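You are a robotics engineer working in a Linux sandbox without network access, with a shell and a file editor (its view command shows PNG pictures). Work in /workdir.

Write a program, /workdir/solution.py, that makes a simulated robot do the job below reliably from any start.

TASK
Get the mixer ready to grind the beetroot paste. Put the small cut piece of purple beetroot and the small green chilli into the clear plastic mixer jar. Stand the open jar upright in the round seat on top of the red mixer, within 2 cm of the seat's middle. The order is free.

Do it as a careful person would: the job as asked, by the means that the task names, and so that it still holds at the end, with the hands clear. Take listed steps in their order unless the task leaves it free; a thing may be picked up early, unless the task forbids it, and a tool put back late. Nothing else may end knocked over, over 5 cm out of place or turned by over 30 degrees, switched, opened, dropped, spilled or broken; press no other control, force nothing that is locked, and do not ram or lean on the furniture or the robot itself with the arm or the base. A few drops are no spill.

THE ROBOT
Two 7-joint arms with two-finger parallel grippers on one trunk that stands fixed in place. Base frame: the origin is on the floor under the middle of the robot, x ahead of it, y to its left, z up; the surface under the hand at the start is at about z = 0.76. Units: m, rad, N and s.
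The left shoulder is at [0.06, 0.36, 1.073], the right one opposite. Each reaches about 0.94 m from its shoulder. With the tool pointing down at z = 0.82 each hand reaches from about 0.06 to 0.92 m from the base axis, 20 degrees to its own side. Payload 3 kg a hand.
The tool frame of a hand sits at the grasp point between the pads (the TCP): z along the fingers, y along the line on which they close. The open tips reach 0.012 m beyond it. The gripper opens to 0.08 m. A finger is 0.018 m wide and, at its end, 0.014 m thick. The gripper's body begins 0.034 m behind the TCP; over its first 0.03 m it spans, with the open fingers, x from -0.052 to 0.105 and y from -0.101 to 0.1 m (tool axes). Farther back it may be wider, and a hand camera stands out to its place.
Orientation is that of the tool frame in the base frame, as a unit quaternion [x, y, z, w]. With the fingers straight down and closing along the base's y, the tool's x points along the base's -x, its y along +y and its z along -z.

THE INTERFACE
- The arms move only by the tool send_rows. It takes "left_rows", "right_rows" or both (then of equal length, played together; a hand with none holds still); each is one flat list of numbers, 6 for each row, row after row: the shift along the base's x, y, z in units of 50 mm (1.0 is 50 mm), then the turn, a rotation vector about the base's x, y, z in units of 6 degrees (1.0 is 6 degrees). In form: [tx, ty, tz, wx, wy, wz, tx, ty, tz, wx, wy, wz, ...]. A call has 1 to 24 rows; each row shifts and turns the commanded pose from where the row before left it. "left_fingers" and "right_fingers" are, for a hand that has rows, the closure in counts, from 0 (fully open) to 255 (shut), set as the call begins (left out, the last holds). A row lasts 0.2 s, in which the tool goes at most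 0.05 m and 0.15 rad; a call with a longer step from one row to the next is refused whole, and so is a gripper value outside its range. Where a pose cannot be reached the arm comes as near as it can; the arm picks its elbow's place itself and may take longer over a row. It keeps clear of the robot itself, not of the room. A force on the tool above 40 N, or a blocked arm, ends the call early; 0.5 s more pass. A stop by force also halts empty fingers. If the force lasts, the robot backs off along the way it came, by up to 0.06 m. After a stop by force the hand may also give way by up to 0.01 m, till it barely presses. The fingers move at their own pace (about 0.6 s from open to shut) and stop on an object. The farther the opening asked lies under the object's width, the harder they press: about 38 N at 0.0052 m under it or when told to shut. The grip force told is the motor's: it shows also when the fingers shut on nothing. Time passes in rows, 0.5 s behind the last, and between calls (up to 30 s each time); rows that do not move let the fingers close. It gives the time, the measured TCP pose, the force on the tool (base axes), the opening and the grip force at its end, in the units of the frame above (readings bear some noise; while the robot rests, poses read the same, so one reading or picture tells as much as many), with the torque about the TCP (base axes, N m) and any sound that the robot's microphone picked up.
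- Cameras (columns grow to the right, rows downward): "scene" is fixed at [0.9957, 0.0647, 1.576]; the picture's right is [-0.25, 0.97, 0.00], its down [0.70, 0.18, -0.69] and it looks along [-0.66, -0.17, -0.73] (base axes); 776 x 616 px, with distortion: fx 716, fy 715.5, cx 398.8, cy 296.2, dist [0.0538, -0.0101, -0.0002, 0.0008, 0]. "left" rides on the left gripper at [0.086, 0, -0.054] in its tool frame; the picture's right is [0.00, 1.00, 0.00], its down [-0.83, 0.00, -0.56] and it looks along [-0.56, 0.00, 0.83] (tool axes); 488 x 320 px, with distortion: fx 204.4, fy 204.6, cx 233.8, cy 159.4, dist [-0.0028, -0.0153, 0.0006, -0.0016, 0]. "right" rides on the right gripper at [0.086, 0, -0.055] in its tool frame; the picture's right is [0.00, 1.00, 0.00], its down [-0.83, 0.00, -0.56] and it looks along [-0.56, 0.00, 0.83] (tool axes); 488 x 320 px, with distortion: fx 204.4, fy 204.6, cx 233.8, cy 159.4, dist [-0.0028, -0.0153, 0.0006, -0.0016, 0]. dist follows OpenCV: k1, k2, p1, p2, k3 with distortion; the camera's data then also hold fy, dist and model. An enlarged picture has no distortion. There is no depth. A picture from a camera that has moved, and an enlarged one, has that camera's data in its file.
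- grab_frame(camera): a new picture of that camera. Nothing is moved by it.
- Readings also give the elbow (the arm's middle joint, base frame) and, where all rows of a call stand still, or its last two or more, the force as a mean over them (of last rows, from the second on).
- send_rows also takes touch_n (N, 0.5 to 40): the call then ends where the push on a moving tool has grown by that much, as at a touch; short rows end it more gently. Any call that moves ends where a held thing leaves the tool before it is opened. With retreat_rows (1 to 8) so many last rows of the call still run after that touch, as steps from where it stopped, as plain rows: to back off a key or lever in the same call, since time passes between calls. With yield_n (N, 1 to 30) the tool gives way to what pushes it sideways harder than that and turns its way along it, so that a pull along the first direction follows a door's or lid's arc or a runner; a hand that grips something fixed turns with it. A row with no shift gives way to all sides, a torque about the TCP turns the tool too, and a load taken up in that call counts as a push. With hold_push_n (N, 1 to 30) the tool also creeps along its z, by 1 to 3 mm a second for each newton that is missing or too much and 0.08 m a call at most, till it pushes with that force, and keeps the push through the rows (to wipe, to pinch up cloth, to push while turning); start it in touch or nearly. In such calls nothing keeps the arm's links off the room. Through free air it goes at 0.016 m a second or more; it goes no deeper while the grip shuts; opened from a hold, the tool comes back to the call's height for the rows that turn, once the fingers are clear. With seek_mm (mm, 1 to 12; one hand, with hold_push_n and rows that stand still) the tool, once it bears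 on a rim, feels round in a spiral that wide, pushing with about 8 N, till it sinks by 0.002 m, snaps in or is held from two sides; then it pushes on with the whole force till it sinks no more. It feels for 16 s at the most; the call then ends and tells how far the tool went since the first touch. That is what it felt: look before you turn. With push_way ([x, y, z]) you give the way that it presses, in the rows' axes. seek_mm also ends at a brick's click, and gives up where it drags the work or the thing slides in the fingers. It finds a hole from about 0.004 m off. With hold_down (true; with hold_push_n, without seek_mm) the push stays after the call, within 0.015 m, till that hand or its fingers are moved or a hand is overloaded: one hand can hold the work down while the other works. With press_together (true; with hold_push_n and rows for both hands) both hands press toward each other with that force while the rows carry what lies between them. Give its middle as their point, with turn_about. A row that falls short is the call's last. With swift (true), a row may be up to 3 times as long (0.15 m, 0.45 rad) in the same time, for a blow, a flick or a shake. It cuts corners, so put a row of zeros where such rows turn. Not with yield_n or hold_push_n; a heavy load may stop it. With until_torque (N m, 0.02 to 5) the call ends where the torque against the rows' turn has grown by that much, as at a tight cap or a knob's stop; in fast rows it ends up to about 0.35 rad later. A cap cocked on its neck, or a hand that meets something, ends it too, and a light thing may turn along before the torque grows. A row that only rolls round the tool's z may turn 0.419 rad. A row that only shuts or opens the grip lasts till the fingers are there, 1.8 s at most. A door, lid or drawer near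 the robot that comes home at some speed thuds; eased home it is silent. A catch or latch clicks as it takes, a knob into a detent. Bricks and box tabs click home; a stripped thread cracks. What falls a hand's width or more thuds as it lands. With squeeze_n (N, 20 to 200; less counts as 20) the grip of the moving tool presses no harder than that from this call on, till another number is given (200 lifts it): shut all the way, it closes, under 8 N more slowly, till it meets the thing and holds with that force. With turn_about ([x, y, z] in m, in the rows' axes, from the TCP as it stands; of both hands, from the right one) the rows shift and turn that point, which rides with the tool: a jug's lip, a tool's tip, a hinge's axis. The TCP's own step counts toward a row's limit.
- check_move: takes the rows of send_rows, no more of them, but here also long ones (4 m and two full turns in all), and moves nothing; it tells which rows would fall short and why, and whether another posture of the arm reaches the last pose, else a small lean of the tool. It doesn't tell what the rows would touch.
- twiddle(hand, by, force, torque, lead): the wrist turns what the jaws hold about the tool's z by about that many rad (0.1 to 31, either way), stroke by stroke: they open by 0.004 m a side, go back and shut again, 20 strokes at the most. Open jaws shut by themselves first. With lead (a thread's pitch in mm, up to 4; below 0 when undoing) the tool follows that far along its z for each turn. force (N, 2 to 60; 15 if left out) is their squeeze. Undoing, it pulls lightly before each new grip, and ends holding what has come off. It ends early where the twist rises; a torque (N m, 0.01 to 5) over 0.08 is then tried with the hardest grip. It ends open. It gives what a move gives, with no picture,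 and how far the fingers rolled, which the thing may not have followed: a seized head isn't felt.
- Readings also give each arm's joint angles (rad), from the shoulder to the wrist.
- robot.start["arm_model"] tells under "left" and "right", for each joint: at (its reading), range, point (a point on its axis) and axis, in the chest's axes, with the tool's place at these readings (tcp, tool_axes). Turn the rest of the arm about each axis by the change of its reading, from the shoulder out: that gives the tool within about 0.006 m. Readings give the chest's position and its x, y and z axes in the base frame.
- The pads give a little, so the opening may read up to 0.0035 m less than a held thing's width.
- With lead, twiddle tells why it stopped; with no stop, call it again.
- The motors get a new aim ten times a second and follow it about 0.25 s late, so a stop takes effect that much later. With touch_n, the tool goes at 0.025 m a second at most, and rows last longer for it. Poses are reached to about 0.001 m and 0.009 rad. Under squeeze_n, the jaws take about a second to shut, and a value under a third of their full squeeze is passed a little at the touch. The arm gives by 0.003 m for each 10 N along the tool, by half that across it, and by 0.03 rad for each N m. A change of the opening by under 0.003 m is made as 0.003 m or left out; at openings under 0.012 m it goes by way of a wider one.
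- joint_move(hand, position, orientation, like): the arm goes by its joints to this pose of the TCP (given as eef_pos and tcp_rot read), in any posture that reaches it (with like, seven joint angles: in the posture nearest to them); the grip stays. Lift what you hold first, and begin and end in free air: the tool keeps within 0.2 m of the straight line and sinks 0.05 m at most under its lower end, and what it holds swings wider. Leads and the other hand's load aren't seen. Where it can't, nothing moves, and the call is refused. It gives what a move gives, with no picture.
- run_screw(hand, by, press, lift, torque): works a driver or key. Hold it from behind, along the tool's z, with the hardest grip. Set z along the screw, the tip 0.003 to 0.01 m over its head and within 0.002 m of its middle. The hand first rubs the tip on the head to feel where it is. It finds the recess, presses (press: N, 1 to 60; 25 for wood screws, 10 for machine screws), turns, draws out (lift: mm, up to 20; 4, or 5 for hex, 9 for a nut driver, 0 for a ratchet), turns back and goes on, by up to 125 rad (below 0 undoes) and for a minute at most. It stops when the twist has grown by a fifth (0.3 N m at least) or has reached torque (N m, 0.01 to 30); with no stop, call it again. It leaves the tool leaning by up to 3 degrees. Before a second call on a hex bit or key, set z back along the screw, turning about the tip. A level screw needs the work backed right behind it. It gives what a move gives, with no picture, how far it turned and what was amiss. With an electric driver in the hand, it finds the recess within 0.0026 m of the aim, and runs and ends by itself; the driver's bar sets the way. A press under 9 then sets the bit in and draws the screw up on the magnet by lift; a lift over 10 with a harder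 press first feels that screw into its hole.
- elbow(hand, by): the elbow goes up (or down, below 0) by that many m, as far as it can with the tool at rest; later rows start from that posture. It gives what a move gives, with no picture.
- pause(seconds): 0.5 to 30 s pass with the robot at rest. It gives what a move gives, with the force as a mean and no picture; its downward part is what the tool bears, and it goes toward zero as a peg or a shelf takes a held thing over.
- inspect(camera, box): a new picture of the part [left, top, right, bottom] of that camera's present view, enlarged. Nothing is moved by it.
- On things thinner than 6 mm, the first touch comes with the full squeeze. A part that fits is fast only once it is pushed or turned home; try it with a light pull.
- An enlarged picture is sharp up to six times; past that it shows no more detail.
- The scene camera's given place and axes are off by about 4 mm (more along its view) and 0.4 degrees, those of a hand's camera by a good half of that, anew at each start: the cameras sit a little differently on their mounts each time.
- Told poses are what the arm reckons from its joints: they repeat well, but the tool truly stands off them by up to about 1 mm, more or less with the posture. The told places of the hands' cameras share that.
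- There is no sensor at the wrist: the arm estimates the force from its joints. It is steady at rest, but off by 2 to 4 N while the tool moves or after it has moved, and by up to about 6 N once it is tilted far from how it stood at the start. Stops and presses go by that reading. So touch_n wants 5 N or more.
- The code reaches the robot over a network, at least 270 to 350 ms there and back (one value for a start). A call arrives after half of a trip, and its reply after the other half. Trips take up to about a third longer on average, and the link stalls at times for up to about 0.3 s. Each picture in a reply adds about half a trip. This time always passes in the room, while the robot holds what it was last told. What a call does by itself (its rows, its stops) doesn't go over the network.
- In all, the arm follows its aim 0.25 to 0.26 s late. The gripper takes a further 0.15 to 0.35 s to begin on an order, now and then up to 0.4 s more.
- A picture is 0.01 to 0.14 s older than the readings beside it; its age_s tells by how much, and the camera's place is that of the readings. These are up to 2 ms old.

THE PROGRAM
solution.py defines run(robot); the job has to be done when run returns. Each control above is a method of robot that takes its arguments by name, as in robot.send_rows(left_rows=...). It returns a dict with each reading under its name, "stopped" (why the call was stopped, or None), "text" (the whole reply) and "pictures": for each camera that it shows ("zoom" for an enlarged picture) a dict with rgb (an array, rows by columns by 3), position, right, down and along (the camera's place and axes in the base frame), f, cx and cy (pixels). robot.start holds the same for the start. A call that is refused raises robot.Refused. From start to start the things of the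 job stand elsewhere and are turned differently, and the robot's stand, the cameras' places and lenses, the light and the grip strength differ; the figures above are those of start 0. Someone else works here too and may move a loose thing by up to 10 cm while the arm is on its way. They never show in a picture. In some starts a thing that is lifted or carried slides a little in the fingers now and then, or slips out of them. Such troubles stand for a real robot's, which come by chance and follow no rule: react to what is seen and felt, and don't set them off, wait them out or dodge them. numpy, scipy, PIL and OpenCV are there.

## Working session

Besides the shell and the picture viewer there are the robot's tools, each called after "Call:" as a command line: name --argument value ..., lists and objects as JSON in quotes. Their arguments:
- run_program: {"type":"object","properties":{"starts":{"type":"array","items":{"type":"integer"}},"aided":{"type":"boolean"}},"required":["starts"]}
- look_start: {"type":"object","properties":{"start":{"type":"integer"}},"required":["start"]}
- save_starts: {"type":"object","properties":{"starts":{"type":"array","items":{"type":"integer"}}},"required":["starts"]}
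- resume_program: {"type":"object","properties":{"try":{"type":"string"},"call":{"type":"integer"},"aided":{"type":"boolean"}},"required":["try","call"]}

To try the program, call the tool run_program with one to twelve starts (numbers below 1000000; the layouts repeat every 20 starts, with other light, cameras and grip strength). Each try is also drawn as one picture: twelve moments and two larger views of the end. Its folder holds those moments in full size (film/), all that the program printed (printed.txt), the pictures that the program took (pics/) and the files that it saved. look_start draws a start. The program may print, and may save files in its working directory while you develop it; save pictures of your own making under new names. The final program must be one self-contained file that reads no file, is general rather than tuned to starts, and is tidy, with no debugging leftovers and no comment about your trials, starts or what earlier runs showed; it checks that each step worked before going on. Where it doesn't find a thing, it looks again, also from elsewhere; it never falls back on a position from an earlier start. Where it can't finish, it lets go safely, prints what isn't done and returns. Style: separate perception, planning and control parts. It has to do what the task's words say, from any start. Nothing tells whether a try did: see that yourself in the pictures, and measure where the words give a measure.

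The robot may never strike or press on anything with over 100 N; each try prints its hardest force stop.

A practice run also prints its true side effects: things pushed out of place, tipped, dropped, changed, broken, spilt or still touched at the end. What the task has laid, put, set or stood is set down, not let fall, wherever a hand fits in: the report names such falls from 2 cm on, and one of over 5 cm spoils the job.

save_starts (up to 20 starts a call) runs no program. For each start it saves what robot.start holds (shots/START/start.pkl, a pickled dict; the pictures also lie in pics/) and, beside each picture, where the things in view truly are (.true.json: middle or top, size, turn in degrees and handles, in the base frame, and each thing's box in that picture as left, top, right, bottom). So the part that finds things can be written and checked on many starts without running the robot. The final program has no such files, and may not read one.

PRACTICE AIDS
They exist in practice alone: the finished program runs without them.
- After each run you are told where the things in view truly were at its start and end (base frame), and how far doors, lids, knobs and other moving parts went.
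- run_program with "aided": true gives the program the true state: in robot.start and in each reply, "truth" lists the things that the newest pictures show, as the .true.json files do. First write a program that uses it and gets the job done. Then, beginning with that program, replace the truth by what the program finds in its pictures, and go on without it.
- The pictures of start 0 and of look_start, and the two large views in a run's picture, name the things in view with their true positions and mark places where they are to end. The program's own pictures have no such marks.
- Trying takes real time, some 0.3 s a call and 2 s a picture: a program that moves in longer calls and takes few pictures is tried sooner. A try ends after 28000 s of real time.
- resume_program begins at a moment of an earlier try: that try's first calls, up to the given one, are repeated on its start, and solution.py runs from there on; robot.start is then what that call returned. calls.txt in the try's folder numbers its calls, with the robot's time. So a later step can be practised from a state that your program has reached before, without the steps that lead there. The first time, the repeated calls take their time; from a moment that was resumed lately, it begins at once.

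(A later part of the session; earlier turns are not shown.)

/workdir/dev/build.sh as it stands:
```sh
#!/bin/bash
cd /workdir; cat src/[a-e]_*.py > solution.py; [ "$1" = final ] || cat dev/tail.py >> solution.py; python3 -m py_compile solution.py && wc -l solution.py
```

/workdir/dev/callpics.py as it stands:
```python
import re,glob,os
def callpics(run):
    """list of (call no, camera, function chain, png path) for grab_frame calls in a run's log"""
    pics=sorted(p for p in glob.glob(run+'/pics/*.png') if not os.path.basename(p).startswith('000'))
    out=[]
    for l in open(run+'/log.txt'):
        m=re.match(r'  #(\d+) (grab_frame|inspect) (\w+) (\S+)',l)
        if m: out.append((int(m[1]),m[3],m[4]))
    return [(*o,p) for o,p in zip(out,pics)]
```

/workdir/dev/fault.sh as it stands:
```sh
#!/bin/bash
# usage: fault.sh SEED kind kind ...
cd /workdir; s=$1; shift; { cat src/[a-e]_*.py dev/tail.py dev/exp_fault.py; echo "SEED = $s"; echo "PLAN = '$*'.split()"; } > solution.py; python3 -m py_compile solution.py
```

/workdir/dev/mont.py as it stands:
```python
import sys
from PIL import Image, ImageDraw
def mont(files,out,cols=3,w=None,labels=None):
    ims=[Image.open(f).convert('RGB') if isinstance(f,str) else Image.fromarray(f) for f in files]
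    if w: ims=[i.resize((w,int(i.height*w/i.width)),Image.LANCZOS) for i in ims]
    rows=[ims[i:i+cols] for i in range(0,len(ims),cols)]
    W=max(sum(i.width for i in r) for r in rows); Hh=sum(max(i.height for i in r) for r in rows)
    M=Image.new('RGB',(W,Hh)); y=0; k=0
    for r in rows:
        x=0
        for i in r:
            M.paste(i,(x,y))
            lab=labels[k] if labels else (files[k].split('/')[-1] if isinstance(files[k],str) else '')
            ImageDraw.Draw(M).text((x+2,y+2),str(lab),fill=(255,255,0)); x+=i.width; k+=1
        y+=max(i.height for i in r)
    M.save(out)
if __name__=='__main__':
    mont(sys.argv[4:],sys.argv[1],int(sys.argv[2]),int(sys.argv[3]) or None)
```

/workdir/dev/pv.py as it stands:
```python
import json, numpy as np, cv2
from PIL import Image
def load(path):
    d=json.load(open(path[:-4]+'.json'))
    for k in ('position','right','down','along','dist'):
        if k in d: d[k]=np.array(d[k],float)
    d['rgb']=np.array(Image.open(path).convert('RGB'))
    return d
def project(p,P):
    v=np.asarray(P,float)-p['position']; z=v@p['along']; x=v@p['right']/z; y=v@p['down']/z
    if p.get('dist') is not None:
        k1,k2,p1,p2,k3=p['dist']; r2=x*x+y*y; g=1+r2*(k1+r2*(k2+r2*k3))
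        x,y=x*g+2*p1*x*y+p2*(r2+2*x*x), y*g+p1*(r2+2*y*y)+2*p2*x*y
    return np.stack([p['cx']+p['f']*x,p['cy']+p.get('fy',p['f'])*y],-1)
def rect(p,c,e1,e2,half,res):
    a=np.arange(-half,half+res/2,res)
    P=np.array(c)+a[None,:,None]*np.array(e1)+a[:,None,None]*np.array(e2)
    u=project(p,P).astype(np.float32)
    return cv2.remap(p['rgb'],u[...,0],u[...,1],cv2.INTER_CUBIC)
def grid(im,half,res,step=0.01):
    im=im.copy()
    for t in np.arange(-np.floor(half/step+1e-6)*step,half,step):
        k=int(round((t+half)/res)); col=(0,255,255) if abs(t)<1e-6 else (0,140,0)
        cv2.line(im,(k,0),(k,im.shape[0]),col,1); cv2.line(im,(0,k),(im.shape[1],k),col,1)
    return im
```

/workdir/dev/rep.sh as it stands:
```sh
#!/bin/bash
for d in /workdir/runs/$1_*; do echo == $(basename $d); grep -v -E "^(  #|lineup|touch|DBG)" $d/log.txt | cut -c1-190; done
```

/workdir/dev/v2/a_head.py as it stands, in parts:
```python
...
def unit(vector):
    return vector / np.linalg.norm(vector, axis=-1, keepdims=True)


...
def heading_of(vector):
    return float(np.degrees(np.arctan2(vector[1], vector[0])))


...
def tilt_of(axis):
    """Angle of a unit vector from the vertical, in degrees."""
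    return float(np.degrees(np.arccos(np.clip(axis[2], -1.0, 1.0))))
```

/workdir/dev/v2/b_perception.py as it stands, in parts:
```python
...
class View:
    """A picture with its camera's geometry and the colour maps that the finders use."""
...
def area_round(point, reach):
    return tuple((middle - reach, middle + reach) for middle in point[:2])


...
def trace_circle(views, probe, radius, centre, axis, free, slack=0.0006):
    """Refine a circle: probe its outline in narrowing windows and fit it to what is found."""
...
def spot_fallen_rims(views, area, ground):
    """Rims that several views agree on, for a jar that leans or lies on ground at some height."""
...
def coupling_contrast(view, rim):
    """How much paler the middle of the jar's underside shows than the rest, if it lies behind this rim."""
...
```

Call:
run_program --starts '[0,3,4]' --aided true

```text
start 0: the program ran to its end; ended at 936 s after 462 calls; force stops 0; side effects: none; picture: runs/014_start0/film.png
truly, at the start (base frame, m): beetroot piece middle [0.58, 0.2, 0.772], turned 90.0 degrees; mixer jar middle [0.383, 0.015, 0.802], turned 34.0 degrees; green chilli middle [0.582, 0.16, 0.768], turned 93.0 degrees; mixer seat top [0.626, -0.253, 0.91], turned 177.0 degrees; mixer safety pin middle [0.627, -0.23, 0.909], slid to -0.0 (shut 0.0, open 0.004); mixer drive coupling middle [0.626, -0.253, 0.907], turned to 0.0 degrees (shut 0.0, open 360.0); mini mixer middle [0.626, -0.253, 0.845], turned 177.0 degrees; mixer knob middle [0.623, -0.31, 0.839], turned to 0.0 degrees (shut 0.0, open 60.0); banana leaf middle [0.709, 0.453, 0.95], its own corners [[0.77, 0.351, 0.954], [0.752, 0.564, 0.955], [0.648, 0.555, 0.959], [0.666, 0.342, 0.958]], 100% lying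 open; canister lid middle [0.61, -0.1, 0.832], turned 90.0 degrees; steel spoon middle [0.784, 0.379, 0.953], turned 92.0 degrees; big burner knob middle [0.56, 0.453, 0.843], turned to 0.0 degrees (shut 0.0, open 160.0); white plate middle [0.735, 0.453, 0.944], turned 90.0 degrees; small steel plate middle [0.58, 0.17, 0.769], turned 90.0 degrees; mixer jar lid middle [0.4, 0.3, 0.781], turned 90.0 degrees; steel canister middle [0.61, -0.1, 0.797], turned 90.0 degrees
truly, at the end (base frame, m): beetroot piece middle [0.65, -0.246, 0.931], turned 110.0 degrees; mixer jar middle [0.627, -0.253, 0.953], turned 77.0 degrees; green chilli middle [0.645, -0.23, 0.938], turned -40.0 degrees; mixer seat top [0.626, -0.252, 0.91], turned 177.0 degrees; big burner knob middle [0.56, 0.453, 0.843], turned to 0.0 degrees (shut 0.0, open 160.0); mixer rotor middle [0.627, -0.253, 0.927], turned to -3.8 degrees (shut 0.0, open 360.0); banana leaf middle [0.709, 0.453, 0.95], its own corners [[0.77, 0.351, 0.954], [0.752, 0.564, 0.955], [0.648, 0.555, 0.959], [0.666, 0.342, 0.958]], 100% lying open; batter tub middle [0.4, 0.5, 0.813], turned 90.0 degrees; white plate middle [0.735, 0.453, 0.944], turned 90.0 degrees; mixer jar lid middle [0.4, 0.3, 0.781], turned 90.0 degrees; mixer knob middle [0.623, -0.31, 0.839], turned to 0.0 degrees (shut 0.0, open 60.0); mixer plug middle [0.355, -0.24, 0.794], turned 90.0 degrees; mini mixer middle [0.626, -0.252, 0.845], turned 177.0 degrees; mixer cord middle [0.518, -0.278, 0.771]; steel spoon middle [0.784, 0.379, 0.953], turned 92.0 degrees
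truly, parts that move: mixer safety pin slides from 0 (shut) to 4 (open) mm: -0 at the start, -0 to 2.4 on the way, 2.4 at the end; mixer drive coupling turns from 0 (shut) to 360 (open) degrees: 0 at the start, 0 to 0 on the way, -0 at the end; mixer knob turns from 0 (shut) to 60 (open) degrees: 0 at the start, 0 to 0 on the way, 0 at the end; big burner knob turns from 0 (shut) to 160 (open) degrees: 0 at the start, 0 to 0 on the way, 0 at the end; mixer rotor turns from 0 (shut) to 360 (open) degrees: 0 at the start, -3.9 to 1.5 on the way, -3.8 at the end
mixer jar: it slipped out of the fingers
mixer jar: it is 90 degrees off upright; standing it up
mixer jar: it slipped out of the fingers
mixer jar: it is 23 degrees off upright; standing it up
mixer jar: it slipped out of the fingers
mixer jar: it is 10 degrees off upright; standing it up
mixer jar: it slipped out of the fingers
mixer jar: it is 90 degrees off upright; standing it up
Done: the jar stands in the mixer's seat with the beetroot and the chilli in it

start 3: the program ran to its end; ended at 690 s after 375 calls; force stops 0; side effects: none; picture: runs/014_start3/film.png
truly, at the start (base frame, m): beetroot piece middle [0.68, 0.15, 0.772], turned 90.0 degrees; mixer jar middle [0.47, -0.083, 0.802], turned 176.0 degrees; green chilli middle [0.682, 0.11, 0.768], turned 93.0 degrees; mixer seat top [0.644, -0.314, 0.91], turned -176.0 degrees; mixer safety pin middle [0.643, -0.291, 0.909], slid to -0.0 (shut 0.0, open 0.004); mixer drive coupling middle [0.644, -0.314, 0.907], turned to 0.0 degrees (shut 0.0, open 360.0); banana leaf middle [0.809, 0.403, 0.95], its own corners [[0.871, 0.301, 0.954], [0.852, 0.514, 0.955], [0.748, 0.505, 0.959], [0.766, 0.292, 0.958]], 100%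 lying open; steel spoon middle [0.884, 0.328, 0.953], turned 92.0 degrees; white plate middle [0.835, 0.403, 0.944], turned 90.0 degrees; big burner knob middle [0.66, 0.403, 0.843], turned to 0.0 degrees (shut 0.0, open 160.0); small steel plate middle [0.68, 0.12, 0.769], turned 90.0 degrees; mini mixer middle [0.644, -0.314, 0.845], turned -176.0 degrees; mixer knob middle [0.648, -0.372, 0.839], turned to 0.0 degrees (shut 0.0, open 60.0); mixer jar lid middle [0.5, 0.25, 0.781], turned 90.0 degrees; mixer plug middle [0.455, -0.29, 0.794], turned 90.0 degrees; mixer cord middle [0.572, -0.318, 0.79]
truly, at the end (base frame, m): beetroot piece middle [0.645, -0.292, 0.935], turned 113.0 degrees; mixer jar middle [0.646, -0.315, 0.953], turned -31.0 degrees; green chilli middle [0.671, -0.302, 0.927], turned 117.0 degrees; mixer seat top [0.644, -0.314, 0.91], turned -176.0 degrees; mixer rotor middle [0.646, -0.315, 0.927], turned to 16.4 degrees (shut 0.0, open 360.0); batter tub middle [0.5, 0.45, 0.813], turned 90.0 degrees; mixer plug middle [0.455, -0.29, 0.794], turned 90.0 degrees; mixer knob middle [0.648, -0.372, 0.839], turned to 0.0 degrees (shut 0.0, open 60.0); big burner knob middle [0.66, 0.403, 0.843], turned to 0.0 degrees (shut 0.0, open 160.0); mini mixer middle [0.644, -0.314, 0.845], turned -176.0 degrees; mixer cord middle [0.572, -0.318, 0.79]; mixer jar lid middle [0.5, 0.25, 0.781], turned 90.0 degrees; banana leaf middle [0.809, 0.403, 0.95], its own corners [[0.871, 0.301, 0.954], [0.852, 0.514, 0.955], [0.748, 0.505, 0.959], [0.766, 0.292, 0.958]], 100% lying open
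truly, parts that move: mixer safety pin slides from 0 (shut) to 4 (open) mm: -0 at the start, -0 to 2.4 on the way, 2.4 at the end; mixer drive coupling turns from 0 (shut) to 360 (open) degrees: 0 at the start, 0 to 0 on the way, 0 at the end; big burner knob turns from 0 (shut) to 160 (open) degrees: 0 at the start, 0 to 0 on the way, 0 at the end; mixer knob turns from 0 (shut) to 60 (open) degrees: 0 at the start, 0 to 0 on the way, 0 at the end; mixer rotor turns from 0 (shut) to 360 (open) degrees: 0 at the start, 0 to 16.4 on the way, 16.4 at the end
beetroot piece: it has moved; looking again
mixer jar: it slipped out of the fingers
mixer jar: it is 90 degrees off upright; standing it up
mixer jar: it slipped out of the fingers
mixer jar: it is 22 degrees off upright; standing it up
mixer jar: it slipped out of the fingers
mixer jar: it is 19 degrees off upright; standing it up
mixer jar: it slipped out of the fingers
Done: the jar stands in the mixer's seat with the beetroot and the chilli in it

start 4: the program ran to its end; ended at 643 s after 357 calls; force stops 0; side effects: none; picture: runs/014_start4/film.png
truly, at the start (base frame, m): beetroot piece middle [0.63, 0.1, 0.772], turned 90.0 degrees; mixer jar middle [0.381, -0.094, 0.802], turned -35.0 degrees; green chilli middle [0.632, 0.061, 0.768], turned 93.0 degrees; mixer seat top [0.528, -0.258, 0.91], turned -40.0 degrees; mixer safety pin middle [0.513, -0.275, 0.909], slid to -0.0 (shut 0.0, open 0.004); mixer drive coupling middle [0.528, -0.258, 0.907], turned to 0.0 degrees (shut 0.0, open 360.0); mini mixer middle [0.528, -0.258, 0.845], turned -40.0 degrees; mixer knob middle [0.566, -0.214, 0.839], turned to 0.0 degrees (shut 0.0, open 60.0); canister lid middle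 [0.66, -0.2, 0.832], turned 90.0 degrees; banana leaf middle [0.759, 0.353, 0.95], its own corners [[0.82, 0.251, 0.954], [0.802, 0.464, 0.955], [0.698, 0.455, 0.959], [0.716, 0.242, 0.958]], 100% lying open; steel canister middle [0.66, -0.2, 0.797], turned 90.0 degrees; mixer cord middle [0.591, -0.318, 0.773]; mixer jar lid middle [0.45, 0.2, 0.781], turned 90.0 degrees; big burner knob middle [0.61, 0.353, 0.843], turned to 0.0 degrees (shut 0.0, open 160.0); white plate middle [0.785, 0.353, 0.944], turned 90.0 degrees; steel spoon middle [0.834, 0.279, 0.953], turned 92.0 degrees
truly, at the end (base frame, m): beetroot piece middle [0.541, -0.27, 0.931], turned 6.0 degrees; mixer jar middle [0.531, -0.257, 0.953], turned -3.0 degrees; green chilli middle [0.541, -0.284, 0.928], turned 18.0 degrees; mixer seat top [0.528, -0.258, 0.91], turned -40.0 degrees; mixer rotor middle [0.531, -0.257, 0.927], turned to 27.5 degrees (shut 0.0, open 360.0); batter tub middle [0.45, 0.4, 0.813], turned 90.0 degrees; mixer plug middle [0.405, -0.34, 0.794], turned 90.0 degrees; big burner knob middle [0.61, 0.353, 0.843], turned to 0.0 degrees (shut 0.0, open 160.0); mini mixer middle [0.528, -0.258, 0.845], turned -40.0 degrees; mixer knob middle [0.566, -0.214, 0.839], turned to 0.0 degrees (shut 0.0, open 60.0); banana leaf middle [0.759, 0.353, 0.95], its own corners [[0.82, 0.251, 0.954], [0.802, 0.464, 0.955], [0.698, 0.455, 0.959], [0.716, 0.242, 0.958]], 100% lying open; mixer cord middle [0.591, -0.318, 0.773]; white plate middle [0.785, 0.353, 0.944], turned 90.0 degrees; mixer jar lid middle [0.45, 0.2, 0.781], turned 90.0 degrees; canister lid middle [0.66, -0.2, 0.832], turned 90.0 degrees
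truly, parts that move: mixer safety pin slides from 0 (shut) to 4 (open) mm: -0 at the start, -0 to 2.4 on the way, 2.4 at the end; mixer drive coupling turns from 0 (shut) to 360 (open) degrees: 0 at the start, 0 to 0 on the way, 0 at the end; mixer knob turns from 0 (shut) to 60 (open) degrees: 0 at the start, 0 to 0 on the way, 0 at the end; big burner knob turns from 0 (shut) to 160 (open) degrees: 0 at the start, 0 to 0 on the way, 0 at the end; mixer rotor turns from 0 (shut) to 360 (open) degrees: 0 at the start, 0 to 27.5 on the way, 27.5 at the end
mixer jar: it slipped out of the fingers
mixer jar: it is 90 degrees off upright; standing it up
mixer jar: it slipped out of the fingers
mixer jar: it is 21 degrees off upright; standing it up
mixer jar: it slipped out of the fingers
mixer jar: it is 10 degrees off upright; standing it up
mixer jar: it slipped out of the fingers
Done: the jar stands in the mixer's seat with the beetroot and the chilli in it
```

```bash
cd /workdir && dev/rep.sh 014 | grep -v "seat check \[-0\.[1-9]"
```

```text
== 014_start0
the beetroot piece is in the jar
the green chilli is in the jar
RES tip [('mixer', [0.414, 0.019, 0.798], 90), ('beetr', [0.401, 0.032, 0.776], 99), ('green', [0.393, 0.02, 0.771], 144)]
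mixer jar: it slipped out of the fingers
mixer jar: it is 90 degrees off upright; standing it up
RES cock [('mixer', [0.634, -0.251, 0.959], 23), ('beetr', [0.646, -0.249, 0.934], 35), ('green', [0.647, -0.272, 0.928], 112)]
mixer jar: it slipped out of the fingers
seat check [-0.0079 -0.0042  0.0096]
mixer jar: it is 23 degrees off upright; standing it up
RES plate [('mixer', [0.542, 0.16, 0.813], 11), ('beetr', [0.555, 0.172, 0.791], 28), ('green', [0.567, 0.155, 0.782], 118)]
mixer jar: it slipped out of the fingers
seat check [-0.0906  0.4086 -0.1393]
mixer jar: it is 10 degrees off upright; standing it up
RES low [('mixer', [0.524, 0.021, 0.798], 90), ('beetr', [0.509, 0.019, 0.773], 91), ('green', [0.549, 0.024, 0.767], 43)]
mixer jar: it slipped out of the fingers
mixer jar: it is 90 degrees off upright; standing it up
seat check [ 0.0001 -0.0005  0.0009]
the jar stands in the mixer's seat
Done: the jar stands in the mixer's seat with the beetroot and the chilli in it
== 014_start3
beetroot piece: it has moved; looking again
the beetroot piece is in the jar
the green chilli is in the jar
RES tip [('mixer', [0.5, -0.076, 0.798], 90), ('beetr', [0.486, -0.07, 0.776], 90), ('green', [0.468, -0.078, 0.773], 118)]
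mixer jar: it slipped out of the fingers
mixer jar: it is 90 degrees off upright; standing it up
RES cock [('mixer', [0.652, -0.312, 0.959], 22), ('beetr', [0.663, -0.303, 0.929], 109), ('green', [0.663, -0.337, 0.93], 143)]
mixer jar: it slipped out of the fingers
seat check [-0.0068 -0.0046  0.0083]
mixer jar: it is 22 degrees off upright; standing it up
RES plate [('mixer', [0.58, 0.167, 0.812], 19), ('beetr', [0.581, 0.183, 0.785], 86), ('green', [0.572, 0.157, 0.783], 115)]
mixer jar: it slipped out of the fingers
seat check [-0.0512  0.4749 -0.1394]
mixer jar: it is 19 degrees off upright; standing it up
RES low [('mixer', [0.585, -0.078, 0.802], 0), ('beetr', [0.584, -0.055, 0.784], 90), ('green', [0.609, -0.065, 0.776], 38)]
mixer jar: it slipped out of the fingers
seat check [-0.0582  0.2354 -0.1497]
seat check [ 0.0015 -0.0005  0.0012]
the jar stands in the mixer's seat
Done: the jar stands in the mixer's seat with the beetroot and the chilli in it
== 014_start4
the beetroot piece is in the jar
the green chilli is in the jar
RES tip [('mixer', [0.411, -0.095, 0.798], 90), ('beetr', [0.4, -0.105, 0.777], 89), ('green', [0.406, -0.12, 0.774], 69)]
mixer jar: it slipped out of the fingers
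mixer jar: it is 90 degrees off upright; standing it up
RES cock [('mixer', [0.53, -0.264, 0.959], 21), ('beetr', [0.536, -0.27, 0.933], 21), ('green', [0.54, -0.28, 0.925], 72)]
mixer jar: it slipped out of the fingers
seat check [-0.003   0.0058  0.0093]
mixer jar: it is 21 degrees off upright; standing it up
RES plate [('mixer', [0.596, 0.076, 0.812], 11), ('beetr', [0.606, 0.067, 0.788], 11), ('green', [0.613, 0.057, 0.783], 74)]
mixer jar: it slipped out of the fingers
seat check [ 0.0607  0.333  -0.138 ]
mixer jar: it is 10 degrees off upright; standing it up
RES low [('mixer', [0.427, -0.12, 0.802], 0), ('beetr', [0.437, -0.134, 0.78], 0), ('green', [0.436, -0.148, 0.777], 83)]
mixer jar: it slipped out of the fingers
seat check [0.0024 0.0005 0.0016]
the jar stands in the mixer's seat
Done: the jar stands in the mixer's seat with the beetroot and the chilli in it
```

```bash
cd /workdir && mkdir -p dev/v2 && cp src/*.py dev/v2/ && dev/fault.sh 1 mid mid over
```

```text
(no output)
```

Call:
run_program --starts '[1,6,9,10]' --aided true

```text
start 1: the program ran to its end; ended at 353 s after 208 calls; force stops 0; side effects: mixer jar was dropped, not set down; mixer jar was let fall 5 cm into its place; picture: runs/015_start1/film.png
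truly, at the start (base frame, m): beetroot piece middle [0.63, 0.15, 0.772], turned 90.0 degrees; mixer jar middle [0.453, -0.079, 0.802], turned 68.0 degrees; green chilli middle [0.632, 0.111, 0.768], turned 93.0 degrees; mixer seat top [0.647, -0.288, 0.91], turned -16.0 degrees; mixer safety pin middle [0.641, -0.31, 0.909], slid to -0.0 (shut 0.0, open 0.004); mixer drive coupling middle [0.647, -0.288, 0.907], turned to 0.0 degrees (shut 0.0, open 360.0); steel spoon middle [0.834, 0.329, 0.953], turned 92.0 degrees; banana leaf middle [0.759, 0.403, 0.95], its own corners [[0.82, 0.301, 0.954], [0.802, 0.514, 0.955], [0.698, 0.505, 0.959], [0.716, 0.292, 0.958]], 100% lying open; white plate middle [0.785, 0.403, 0.944], turned 90.0 degrees; mini mixer middle [0.647, -0.288, 0.845], turned -16.0 degrees; mixer knob middle [0.663, -0.232, 0.839], turned to 0.0 degrees (shut 0.0, open 60.0); small steel plate middle [0.63, 0.12, 0.769], turned 90.0 degrees; big burner knob middle [0.61, 0.403, 0.843], turned to 0.0 degrees (shut 0.0, open 160.0); canister lid middle [0.66, -0.15, 0.832], turned 90.0 degrees; mixer plug middle [0.405, -0.29, 0.794], turned 90.0 degrees; mixer cord middle [0.557, -0.21, 0.769]
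truly, at the end (base frame, m): beetroot piece middle [0.658, -0.281, 0.935], turned -170.0 degrees; mixer jar middle [0.644, -0.287, 0.953], turned -73.0 degrees; green chilli middle [0.674, -0.285, 0.927], turned -86.0 degrees; mixer seat top [0.647, -0.288, 0.91], turned -16.0 degrees; mixer rotor middle [0.644, -0.287, 0.927], turned to 4.6 degrees (shut 0.0, open 360.0); batter tub middle [0.45, 0.45, 0.813], turned 90.0 degrees; big burner knob middle [0.61, 0.403, 0.843], turned to 0.0 degrees (shut 0.0, open 160.0); mixer plug middle [0.405, -0.29, 0.794], turned 90.0 degrees; banana leaf middle [0.759, 0.403, 0.95], its own corners [[0.82, 0.301, 0.954], [0.802, 0.514, 0.955], [0.698, 0.505, 0.959], [0.716, 0.292, 0.958]], 100% lying open; mixer jar lid middle [0.45, 0.25, 0.781], turned 90.0 degrees; mini mixer middle [0.647, -0.288, 0.845], turned -16.0 degrees; white plate middle [0.785, 0.403, 0.944], turned 90.0 degrees; mixer knob middle [0.663, -0.232, 0.839], turned to 0.0 degrees (shut 0.0, open 60.0); mixer cord middle [0.557, -0.21, 0.769]
truly, parts that move: mixer safety pin slides from 0 (shut) to 4 (open) mm: -0 at the start, -0 to 2.4 on the way, 2.4 at the end; mixer drive coupling turns from 0 (shut) to 360 (open) degrees: 0 at the start, 0 to 0 on the way, 0 at the end; mixer knob turns from 0 (shut) to 60 (open) degrees: 0 at the start, 0 to 0 on the way, 0 at the end; big burner knob turns from 0 (shut) to 160 (open) degrees: 0 at the start, 0 to 0 on the way, 0 at the end; mixer rotor turns from 0 (shut) to 360 (open) degrees: 0 at the start, 0 to 5.3 on the way, 4.6 at the end
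mixer jar: it slipped out of the fingers
mixer jar: it is 90 degrees off upright; standing it up
mixer jar: it slipped out of the fingers
mixer jar: it slipped out of the fingers
Done: the jar stands in the mixer's seat with the beetroot and the chilli in it

start 6: the program ran to its end; ended at 1009 s after 533 calls; force stops 0; side effects: mixer jar was dropped, not set down; mixer jar was let fall 3 cm into its place; picture: runs/015_start6/film.png
truly, at the start (base frame, m): beetroot piece middle [0.58, 0.15, 0.772], turned 90.0 degrees; mixer jar middle [0.301, -0.009, 0.802], turned 177.0 degrees; green chilli middle [0.582, 0.11, 0.768], turned 93.0 degrees; mixer seat top [0.553, -0.298, 0.91], turned 76.0 degrees; mixer safety pin middle [0.575, -0.303, 0.909], slid to -0.0 (shut 0.0, open 0.004); mixer drive coupling middle [0.553, -0.298, 0.907], turned to 0.0 degrees (shut 0.0, open 360.0); mini mixer middle [0.553, -0.298, 0.845], turned 76.0 degrees; mixer knob middle [0.497, -0.284, 0.839], turned to 0.0 degrees (shut 0.0, open 60.0); canister lid middle [0.61, -0.15, 0.832], turned 90.0 degrees; banana leaf middle [0.709, 0.403, 0.95], its own corners [[0.77, 0.301, 0.954], [0.752, 0.514, 0.955], [0.648, 0.505, 0.959], [0.666, 0.292, 0.958]], 100% lying open; steel canister middle [0.61, -0.15, 0.797], turned 90.0 degrees; steel spoon middle [0.784, 0.329, 0.953], turned 92.0 degrees; white plate middle [0.735, 0.403, 0.944], turned 90.0 degrees; big burner knob middle [0.56, 0.403, 0.843], turned to 0.0 degrees (shut 0.0, open 160.0); mixer jar lid middle [0.4, 0.25, 0.781], turned 90.0 degrees; small steel plate middle [0.58, 0.12, 0.769], turned 90.0 degrees
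truly, at the end (base frame, m): beetroot piece middle [0.548, -0.29, 0.934], turned 15.0 degrees; mixer jar middle [0.553, -0.297, 0.953], turned 57.0 degrees; green chilli middle [0.578, -0.281, 0.931], turned 122.0 degrees; mixer seat top [0.553, -0.298, 0.91], turned 76.0 degrees; mixer rotor middle [0.553, -0.297, 0.927], turned to -3.3 degrees (shut 0.0, open 360.0); big burner knob middle [0.56, 0.403, 0.843], turned to 0.0 degrees (shut 0.0, open 160.0); mixer knob middle [0.497, -0.284, 0.839], turned to 0.0 degrees (shut 0.0, open 60.0); batter tub middle [0.4, 0.45, 0.813], turned 90.0 degrees; banana leaf middle [0.709, 0.403, 0.95], its own corners [[0.77, 0.301, 0.954], [0.752, 0.514, 0.955], [0.648, 0.505, 0.959], [0.666, 0.292, 0.958]], 100% lying open; mini mixer middle [0.553, -0.298, 0.845], turned 76.0 degrees; mixer plug middle [0.355, -0.29, 0.794], turned 90.0 degrees; white plate middle [0.735, 0.403, 0.944], turned 90.0 degrees; mixer jar lid middle [0.4, 0.25, 0.781], turned 90.0 degrees; steel spoon middle [0.784, 0.329, 0.953], turned 92.0 degrees; mixer cord middle [0.429, -0.224, 0.771]; beetroot idli middle [0.764, 0.574, 0.91]
truly, parts that move: mixer safety pin slides from 0 (shut) to 4 (open) mm: -0 at the start, -0 to 2.4 on the way, 2.4 at the end; mixer drive coupling turns from 0 (shut) to 360 (open) degrees: 0 at the start, 0 to 0 on the way, 0 at the end; mixer knob turns from 0 (shut) to 60 (open) degrees: 0 at the start, 0 to 0 on the way, 0 at the end; big burner knob turns from 0 (shut) to 160 (open) degrees: 0 at the start, 0 to 0 on the way, 0 at the end; mixer rotor turns from 0 (shut) to 360 (open) degrees: 0 at the start, -4.5 to 1.3 on the way, -3.3 at the end
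mixer jar: it slipped out of the fingers
mixer jar: it is 90 degrees off upright; standing it up
mixer jar: it slipped out of the fingers
mixer jar: it is 90 degrees off upright; standing it up
mixer jar: it slipped out of the fingers
Done: the jar stands in the mixer's seat with the beetroot and the chilli in it

start 9: the program ran to its end; ended at 1617 s after 768 calls; force stops 0; side effects: mixer jar tipped; mixer jar was dropped, not set down; mixer jar was let fall 21 cm into its place; picture: runs/015_start9/film.png
truly, at the start (base frame, m): beetroot piece middle [0.58, 0.1, 0.772], turned 90.0 degrees; mixer jar middle [0.355, -0.032, 0.802], turned 7.0 degrees; green chilli middle [0.582, 0.06, 0.768], turned 93.0 degrees; mixer seat top [0.551, -0.323, 0.91], turned -103.0 degrees; mixer safety pin middle [0.529, -0.318, 0.909], slid to -0.0 (shut 0.0, open 0.004); mixer drive coupling middle [0.551, -0.323, 0.907], turned to 0.0 degrees (shut 0.0, open 360.0); mini mixer middle [0.551, -0.323, 0.845], turned -103.0 degrees; mixer knob middle [0.607, -0.336, 0.839], turned to 0.0 degrees (shut 0.0, open 60.0); canister lid middle [0.61, -0.2, 0.832], turned 90.0 degrees; banana leaf middle [0.709, 0.353, 0.95], its own corners [[0.77, 0.251, 0.954], [0.752, 0.464, 0.955], [0.648, 0.455, 0.959], [0.666, 0.242, 0.958]], 100% lying open; mixer cord middle [0.535, -0.418, 0.787]; white plate middle [0.735, 0.353, 0.944], turned 90.0 degrees; steel spoon middle [0.784, 0.279, 0.953], turned 92.0 degrees; big burner knob middle [0.56, 0.353, 0.843], turned to 0.0 degrees (shut 0.0, open 160.0); steel canister middle [0.61, -0.2, 0.797], turned 90.0 degrees; mixer plug middle [0.355, -0.34, 0.794], turned 90.0 degrees
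truly, at the end (base frame, m): beetroot piece middle [0.461, -0.135, 0.766], turned -74.0 degrees; mixer jar middle [0.498, -0.208, 0.798], turned 30.0 degrees; green chilli middle [0.449, -0.174, 0.764], turned 88.0 degrees; mixer seat top [0.551, -0.323, 0.91], turned -103.0 degrees; mixer safety pin middle [0.529, -0.318, 0.909], slid to -0.0 (shut 0.0, open 0.004); mixer drive coupling middle [0.551, -0.323, 0.907], turned to 0.0 degrees (shut 0.0, open 360.0); big burner knob middle [0.56, 0.353, 0.843], turned to 0.0 degrees (shut 0.0, open 160.0); batter tub middle [0.4, 0.4, 0.813], turned 90.0 degrees; mini mixer middle [0.551, -0.323, 0.845], turned -103.0 degrees; banana leaf middle [0.709, 0.353, 0.95], its own corners [[0.77, 0.251, 0.954], [0.752, 0.464, 0.955], [0.648, 0.455, 0.959], [0.666, 0.242, 0.958]], 100% lying open; mixer plug middle [0.355, -0.34, 0.794], turned 90.0 degrees; mixer knob middle [0.607, -0.336, 0.839], turned to 0.0 degrees (shut 0.0, open 60.0); mixer cord middle [0.535, -0.418, 0.787]; white plate middle [0.735, 0.353, 0.944], turned 90.0 degrees; mixer rotor middle [0.511, -0.231, 0.798], turned to -0.5 degrees (shut 0.0, open 360.0); mixer jar lid middle [0.4, 0.2, 0.781], turned 90.0 degrees
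truly, parts that move: mixer safety pin slides from 0 (shut) to 4 (open) mm: -0 at the start, -0 to -0 on the way, -0 at the end; mixer drive coupling turns from 0 (shut) to 360 (open) degrees: 0 at the start, 0 to 0 on the way, 0 at the end; mixer knob turns from 0 (shut) to 60 (open) degrees: 0 at the start, 0 to 0 on the way, 0 at the end; big burner knob turns from 0 (shut) to 160 (open) degrees: 0 at the start, 0 to 0 on the way, 0 at the end; mixer rotor turns from 0 (shut) to 360 (open) degrees: 0 at the start, -0.6 to 0 on the way, -0.5 at the end; small burner knob turns from 0 (shut) to 160 (open) degrees: 0 at the start, 0 to 0 on the way, 0 at the end
mixer jar: it slipped out of the fingers
mixer jar: it slipped out of the fingers
mixer jar: the mixer jar was not found
mixer jar: the mixer jar was not found
mixer jar: the mixer jar was not found
Not done: the mixer jar is not in the seat

start 10: the program ran to its end; ended at 304 s after 185 calls; force stops 0; side effects: mixer jar was dropped, not set down; mixer jar was let fall 5 cm into its place; picture: runs/015_start10/film.png
truly, at the start (base frame, m): beetroot piece middle [0.68, 0.15, 0.772], turned 90.0 degrees; mixer jar middle [0.503, 0.106, 0.802], turned -172.0 degrees; green chilli middle [0.682, 0.111, 0.768], turned 93.0 degrees; mixer seat top [0.71, -0.285, 0.91], turned -101.0 degrees; mixer safety pin middle [0.688, -0.28, 0.909], slid to -0.0 (shut 0.0, open 0.004); mixer drive coupling middle [0.71, -0.285, 0.907], turned to 0.0 degrees (shut 0.0, open 360.0); banana leaf middle [0.809, 0.403, 0.95], its own corners [[0.87, 0.302, 0.954], [0.852, 0.514, 0.955], [0.748, 0.505, 0.959], [0.766, 0.292, 0.958]], 100% lying open; big burner knob middle [0.66, 0.403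, 0.843], turned to 0.0 degrees (shut 0.0, open 160.0); white plate middle [0.835, 0.403, 0.944], turned 90.0 degrees; steel spoon middle [0.884, 0.329, 0.953], turned 92.0 degrees; mini mixer middle [0.71, -0.285, 0.845], turned -101.0 degrees; mixer jar lid middle [0.5, 0.25, 0.781], turned 90.0 degrees; canister lid middle [0.71, -0.15, 0.832], turned 90.0 degrees; mixer knob middle [0.767, -0.296, 0.839], turned to 0.0 degrees (shut 0.0, open 60.0); small steel plate middle [0.68, 0.12, 0.769], turned 90.0 degrees; mixer rotor middle [0.503, 0.106, 0.776], turned to 0.0 degrees (shut 0.0, open 360.0)
truly, at the end (base frame, m): beetroot piece middle [0.709, -0.267, 0.929], turned -10.0 degrees; mixer jar middle [0.708, -0.286, 0.953], turned 174.0 degrees; green chilli middle [0.685, -0.269, 0.928], turned -126.0 degrees; mixer seat top [0.71, -0.285, 0.91], turned -101.0 degrees; batter tub middle [0.5, 0.45, 0.813], turned 90.0 degrees; mixer plug middle [0.455, -0.29, 0.794], turned 90.0 degrees; big burner knob middle [0.66, 0.403, 0.843], turned to 0.0 degrees (shut 0.0, open 160.0); mixer rotor middle [0.708, -0.286, 0.927], turned to -0.2 degrees (shut 0.0, open 360.0); mixer jar lid middle [0.5, 0.25, 0.781], turned 90.0 degrees; banana leaf middle [0.809, 0.403, 0.95], its own corners [[0.87, 0.302, 0.954], [0.852, 0.514, 0.955], [0.748, 0.505, 0.959], [0.766, 0.292, 0.958]], 100% lying open; mini mixer middle [0.71, -0.285, 0.845], turned -101.0 degrees
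truly, parts that move: mixer safety pin slides from 0 (shut) to 4 (open) mm: -0 at the start, -0 to 2.4 on the way, 2.4 at the end; mixer drive coupling turns from 0 (shut) to 360 (open) degrees: 0 at the start, 0 to 0 on the way, 0 at the end; big burner knob turns from 0 (shut) to 160 (open) degrees: 0 at the start, 0 to 0 on the way, 0 at the end; mixer knob turns from 0 (shut) to 60 (open) degrees: 0 at the start, 0 to 0 on the way, 0 at the end; mixer rotor turns from 0 (shut) to 360 (open) degrees: 0 at the start, -0.9 to 0.3 on the way, -0.2 at the end
green chilli: it has moved; looking again
mixer jar: it slipped out of the fingers
mixer jar: it slipped out of the fingers
mixer jar: it slipped out of the fingers
Done: the jar stands in the mixer's seat with the beetroot and the chilli in it
```

```bash
cd /workdir && dev/rep.sh 015 | grep -v "seat check \[.*-0\.1[0-9]* *\]" | grep -v "slipped out"
```

```text
== 015_start1
the beetroot piece is in the jar
the green chilli is in the jar
RES mid [('mixer', [0.406, -0.055, 0.798], 90), ('beetr', [0.386, -0.036, 0.77], 168), ('green', [0.415, -0.066, 0.767], 32)]
mixer jar: it is 90 degrees off upright; standing it up
RES over [('mixer', [0.644, -0.287, 0.953], 0), ('beetr', [0.658, -0.281, 0.935], 17), ('green', [0.674, -0.285, 0.927], 53)]
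seat check [-0.0026 -0.0004  0.0009]
Done: the jar stands in the mixer's seat with the beetroot and the chilli in it
== 015_start10
the beetroot piece is in the jar
green chilli: it has moved; looking again
the green chilli is in the jar
RES mid [('mixer', [0.552, -0.067, 0.802], 0), ('beetr', [0.56, -0.046, 0.78], 90), ('green', [0.567, -0.081, 0.777], 83)]
RES mid [('mixer', [0.6, -0.144, 0.802], 0), ('beetr', [0.601, -0.123, 0.778], 173), ('green', [0.576, -0.129, 0.778], 47)]
RES over [('mixer', [0.708, -0.286, 0.953], 0), ('beetr', [0.709, -0.267, 0.929], 173), ('green', [0.685, -0.269, 0.928], 38)]
seat check [-0.002  -0.0024  0.001 ]
Done: the jar stands in the mixer's seat with the beetroot and the chilli in it
== 015_start6
the beetroot piece is in the jar
the green chilli is in the jar
RES mid [('mixer', [0.479, 0.002, 0.798], 90), ('beetr', [0.506, 0.058, 0.768], 90), ('green', [0.53, 0.036, 0.764], 38)]
mixer jar: it is 90 degrees off upright; standing it up
the beetroot piece is in the jar
the green chilli is in the jar
RES mid [('mixer', [0.448, 0.092, 0.798], 90), ('beetr', [0.451, 0.164, 0.766], 173), ('green', [0.445, 0.098, 0.767], 32)]
mixer jar: it is 90 degrees off upright; standing it up
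the beetroot piece is in the jar
RES over [('mixer', [0.553, -0.297, 0.953], 0), ('beetr', [0.548, -0.29, 0.934], 155), ('green', [0.578, -0.281, 0.931], 36)]
seat check [0.0006 0.0002 0.0009]
Done: the jar stands in the mixer's seat with the beetroot and the chilli in it
== 015_start9
the beetroot piece is in the jar
the green chilli is in the jar
RES mid [('mixer', [0.486, -0.202, 0.802], 0), ('beetr', [0.495, -0.186, 0.78], 90), ('green', [0.493, -0.173, 0.776], 7)]
RES mid [('mixer', [0.498, -0.208, 0.798], 90), ('beetr', [0.461, -0.135, 0.766], 173), ('green', [0.449, -0.174, 0.764], 7)]
mixer jar: the mixer jar was not found
mixer jar: the mixer jar was not found
mixer jar: the mixer jar was not found
Not done: the mixer jar is not in the seat
```

```bash
cd /workdir && dev/build.sh final && cat > dev/t13.py <<'E'
import sys; sys.path[:0]=['.','dev']
import numpy as np, solution as S
from pv import load
from callpics import callpics
from mont import mont
cp=[c for c in callpics('runs/015_start9') if '_fallen_jar' in c[2] or 'listcomp' in c[2]]
print([(c[0]) for c in cp[:24]])
V=[S.View(load(c[3])) for c in cp[:24]]
for i,v in enumerate(V): print(i,np.round(v.eye,2),end='; ')
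print()
true=np.array([0.498,-0.208,0.7975])+0.041*S.unit(np.array([-0.013,0.023,0]))
print(true)
for k in range(0,21):
    if all(abs(v.eye[2]-1.094)<0.01 for v in V[k:k+4]):
        g=S.spot_fallen_rims(V[k:k+4],S.area_round(np.mean([v.eye for v in V[k:k+4]],0),0.16),0.76)
        print(k,[(np.round(x.centre,3),round(S.heading_of(x.axis)),round(S.tilt_of(x.axis)),round(x.support,2)) for x in g]); break
e=V[k+4:k+6]
for views in (e,e[:1],e[1:]):
    r=S.trace_circle(views,S.probe_rim,S.RIM_RADIUS,g[0].centre,g[0].axis,5); print(r,[S.coupling_contrast(v,S.replace(r,axis=s*r.axis)) for v in views for s in (1,-1)])
mont([c[3] for c in cp[k:k+6]],'out/lying3.png',3,None)
E
python3 dev/t13.py
```

```text
1431 solution.py
[153, 155, 157, 159, 162, 164, 166, 168, 170, 175, 179, 184, 213, 215, 217, 219, 222, 227, 232, 237, 242, 247, 256, 258]
0 [ 0.44 -0.23  1.24]; 1 [ 0.42 -0.39  1.24]; 2 [ 0.58 -0.46  1.24]; 3 [ 0.69 -0.35  1.24]; 4 [ 0.41 -0.17  1.09]; 5 [ 0.39 -0.33  1.09]; 6 [ 0.54 -0.4   1.09]; 7 [ 0.66 -0.29  1.09]; 8 [ 0.58 -0.35  1.05]; 9 [0.37 0.   1.05]; 10 [ 0.19 -0.33  1.05]; 11 [ 0.6  -0.33  1.05]; 12 [0.34 0.09 1.09]; 13 [ 0.32 -0.07  1.09]; 14 [ 0.48 -0.14  1.09]; 15 [ 0.59 -0.03  1.09]; 16 [ 0.4  -0.15  1.05]; 17 [0.66 0.17 1.06]; 18 [ 0.51 -0.21  1.05]; 19 [0.66 0.17 1.05]; 20 [0.29 0.03 1.05]; 21 [0.7  0.09 1.05]; 22 [ 0.44 -0.23  1.24]; 23 [ 0.42 -0.39  1.24]; 
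[ 0.47782565 -0.17230692  0.7975    ]
4 [(array([ 0.478, -0.174,  0.798]), 120, 90, 0.84), (array([ 0.398, -0.33 ,  0.798]), 0, 90, 0.4)]
Circle(centre=array([ 0.4780014 , -0.17201498,  0.79627184]), axis=array([-0.50311765,  0.86414388, -0.01131306]), support=0.8388888888888889) [-0.16109701991081238, 0.0, 0.0, -0.05103170871734619]
Circle(centre=array([ 0.47676421, -0.16858371,  0.79259836]), axis=array([-0.49189047,  0.87065601, -0.00137177]), support=0.9222222222222223) [-0.083518385887146, 0.0]
Circle(centre=array([ 0.47935954, -0.17499625,  0.79244529]), axis=array([-0.49542867,  0.86864402, -0.00282897]), support=1.0) [0.0, -0.03439095616340637]
```

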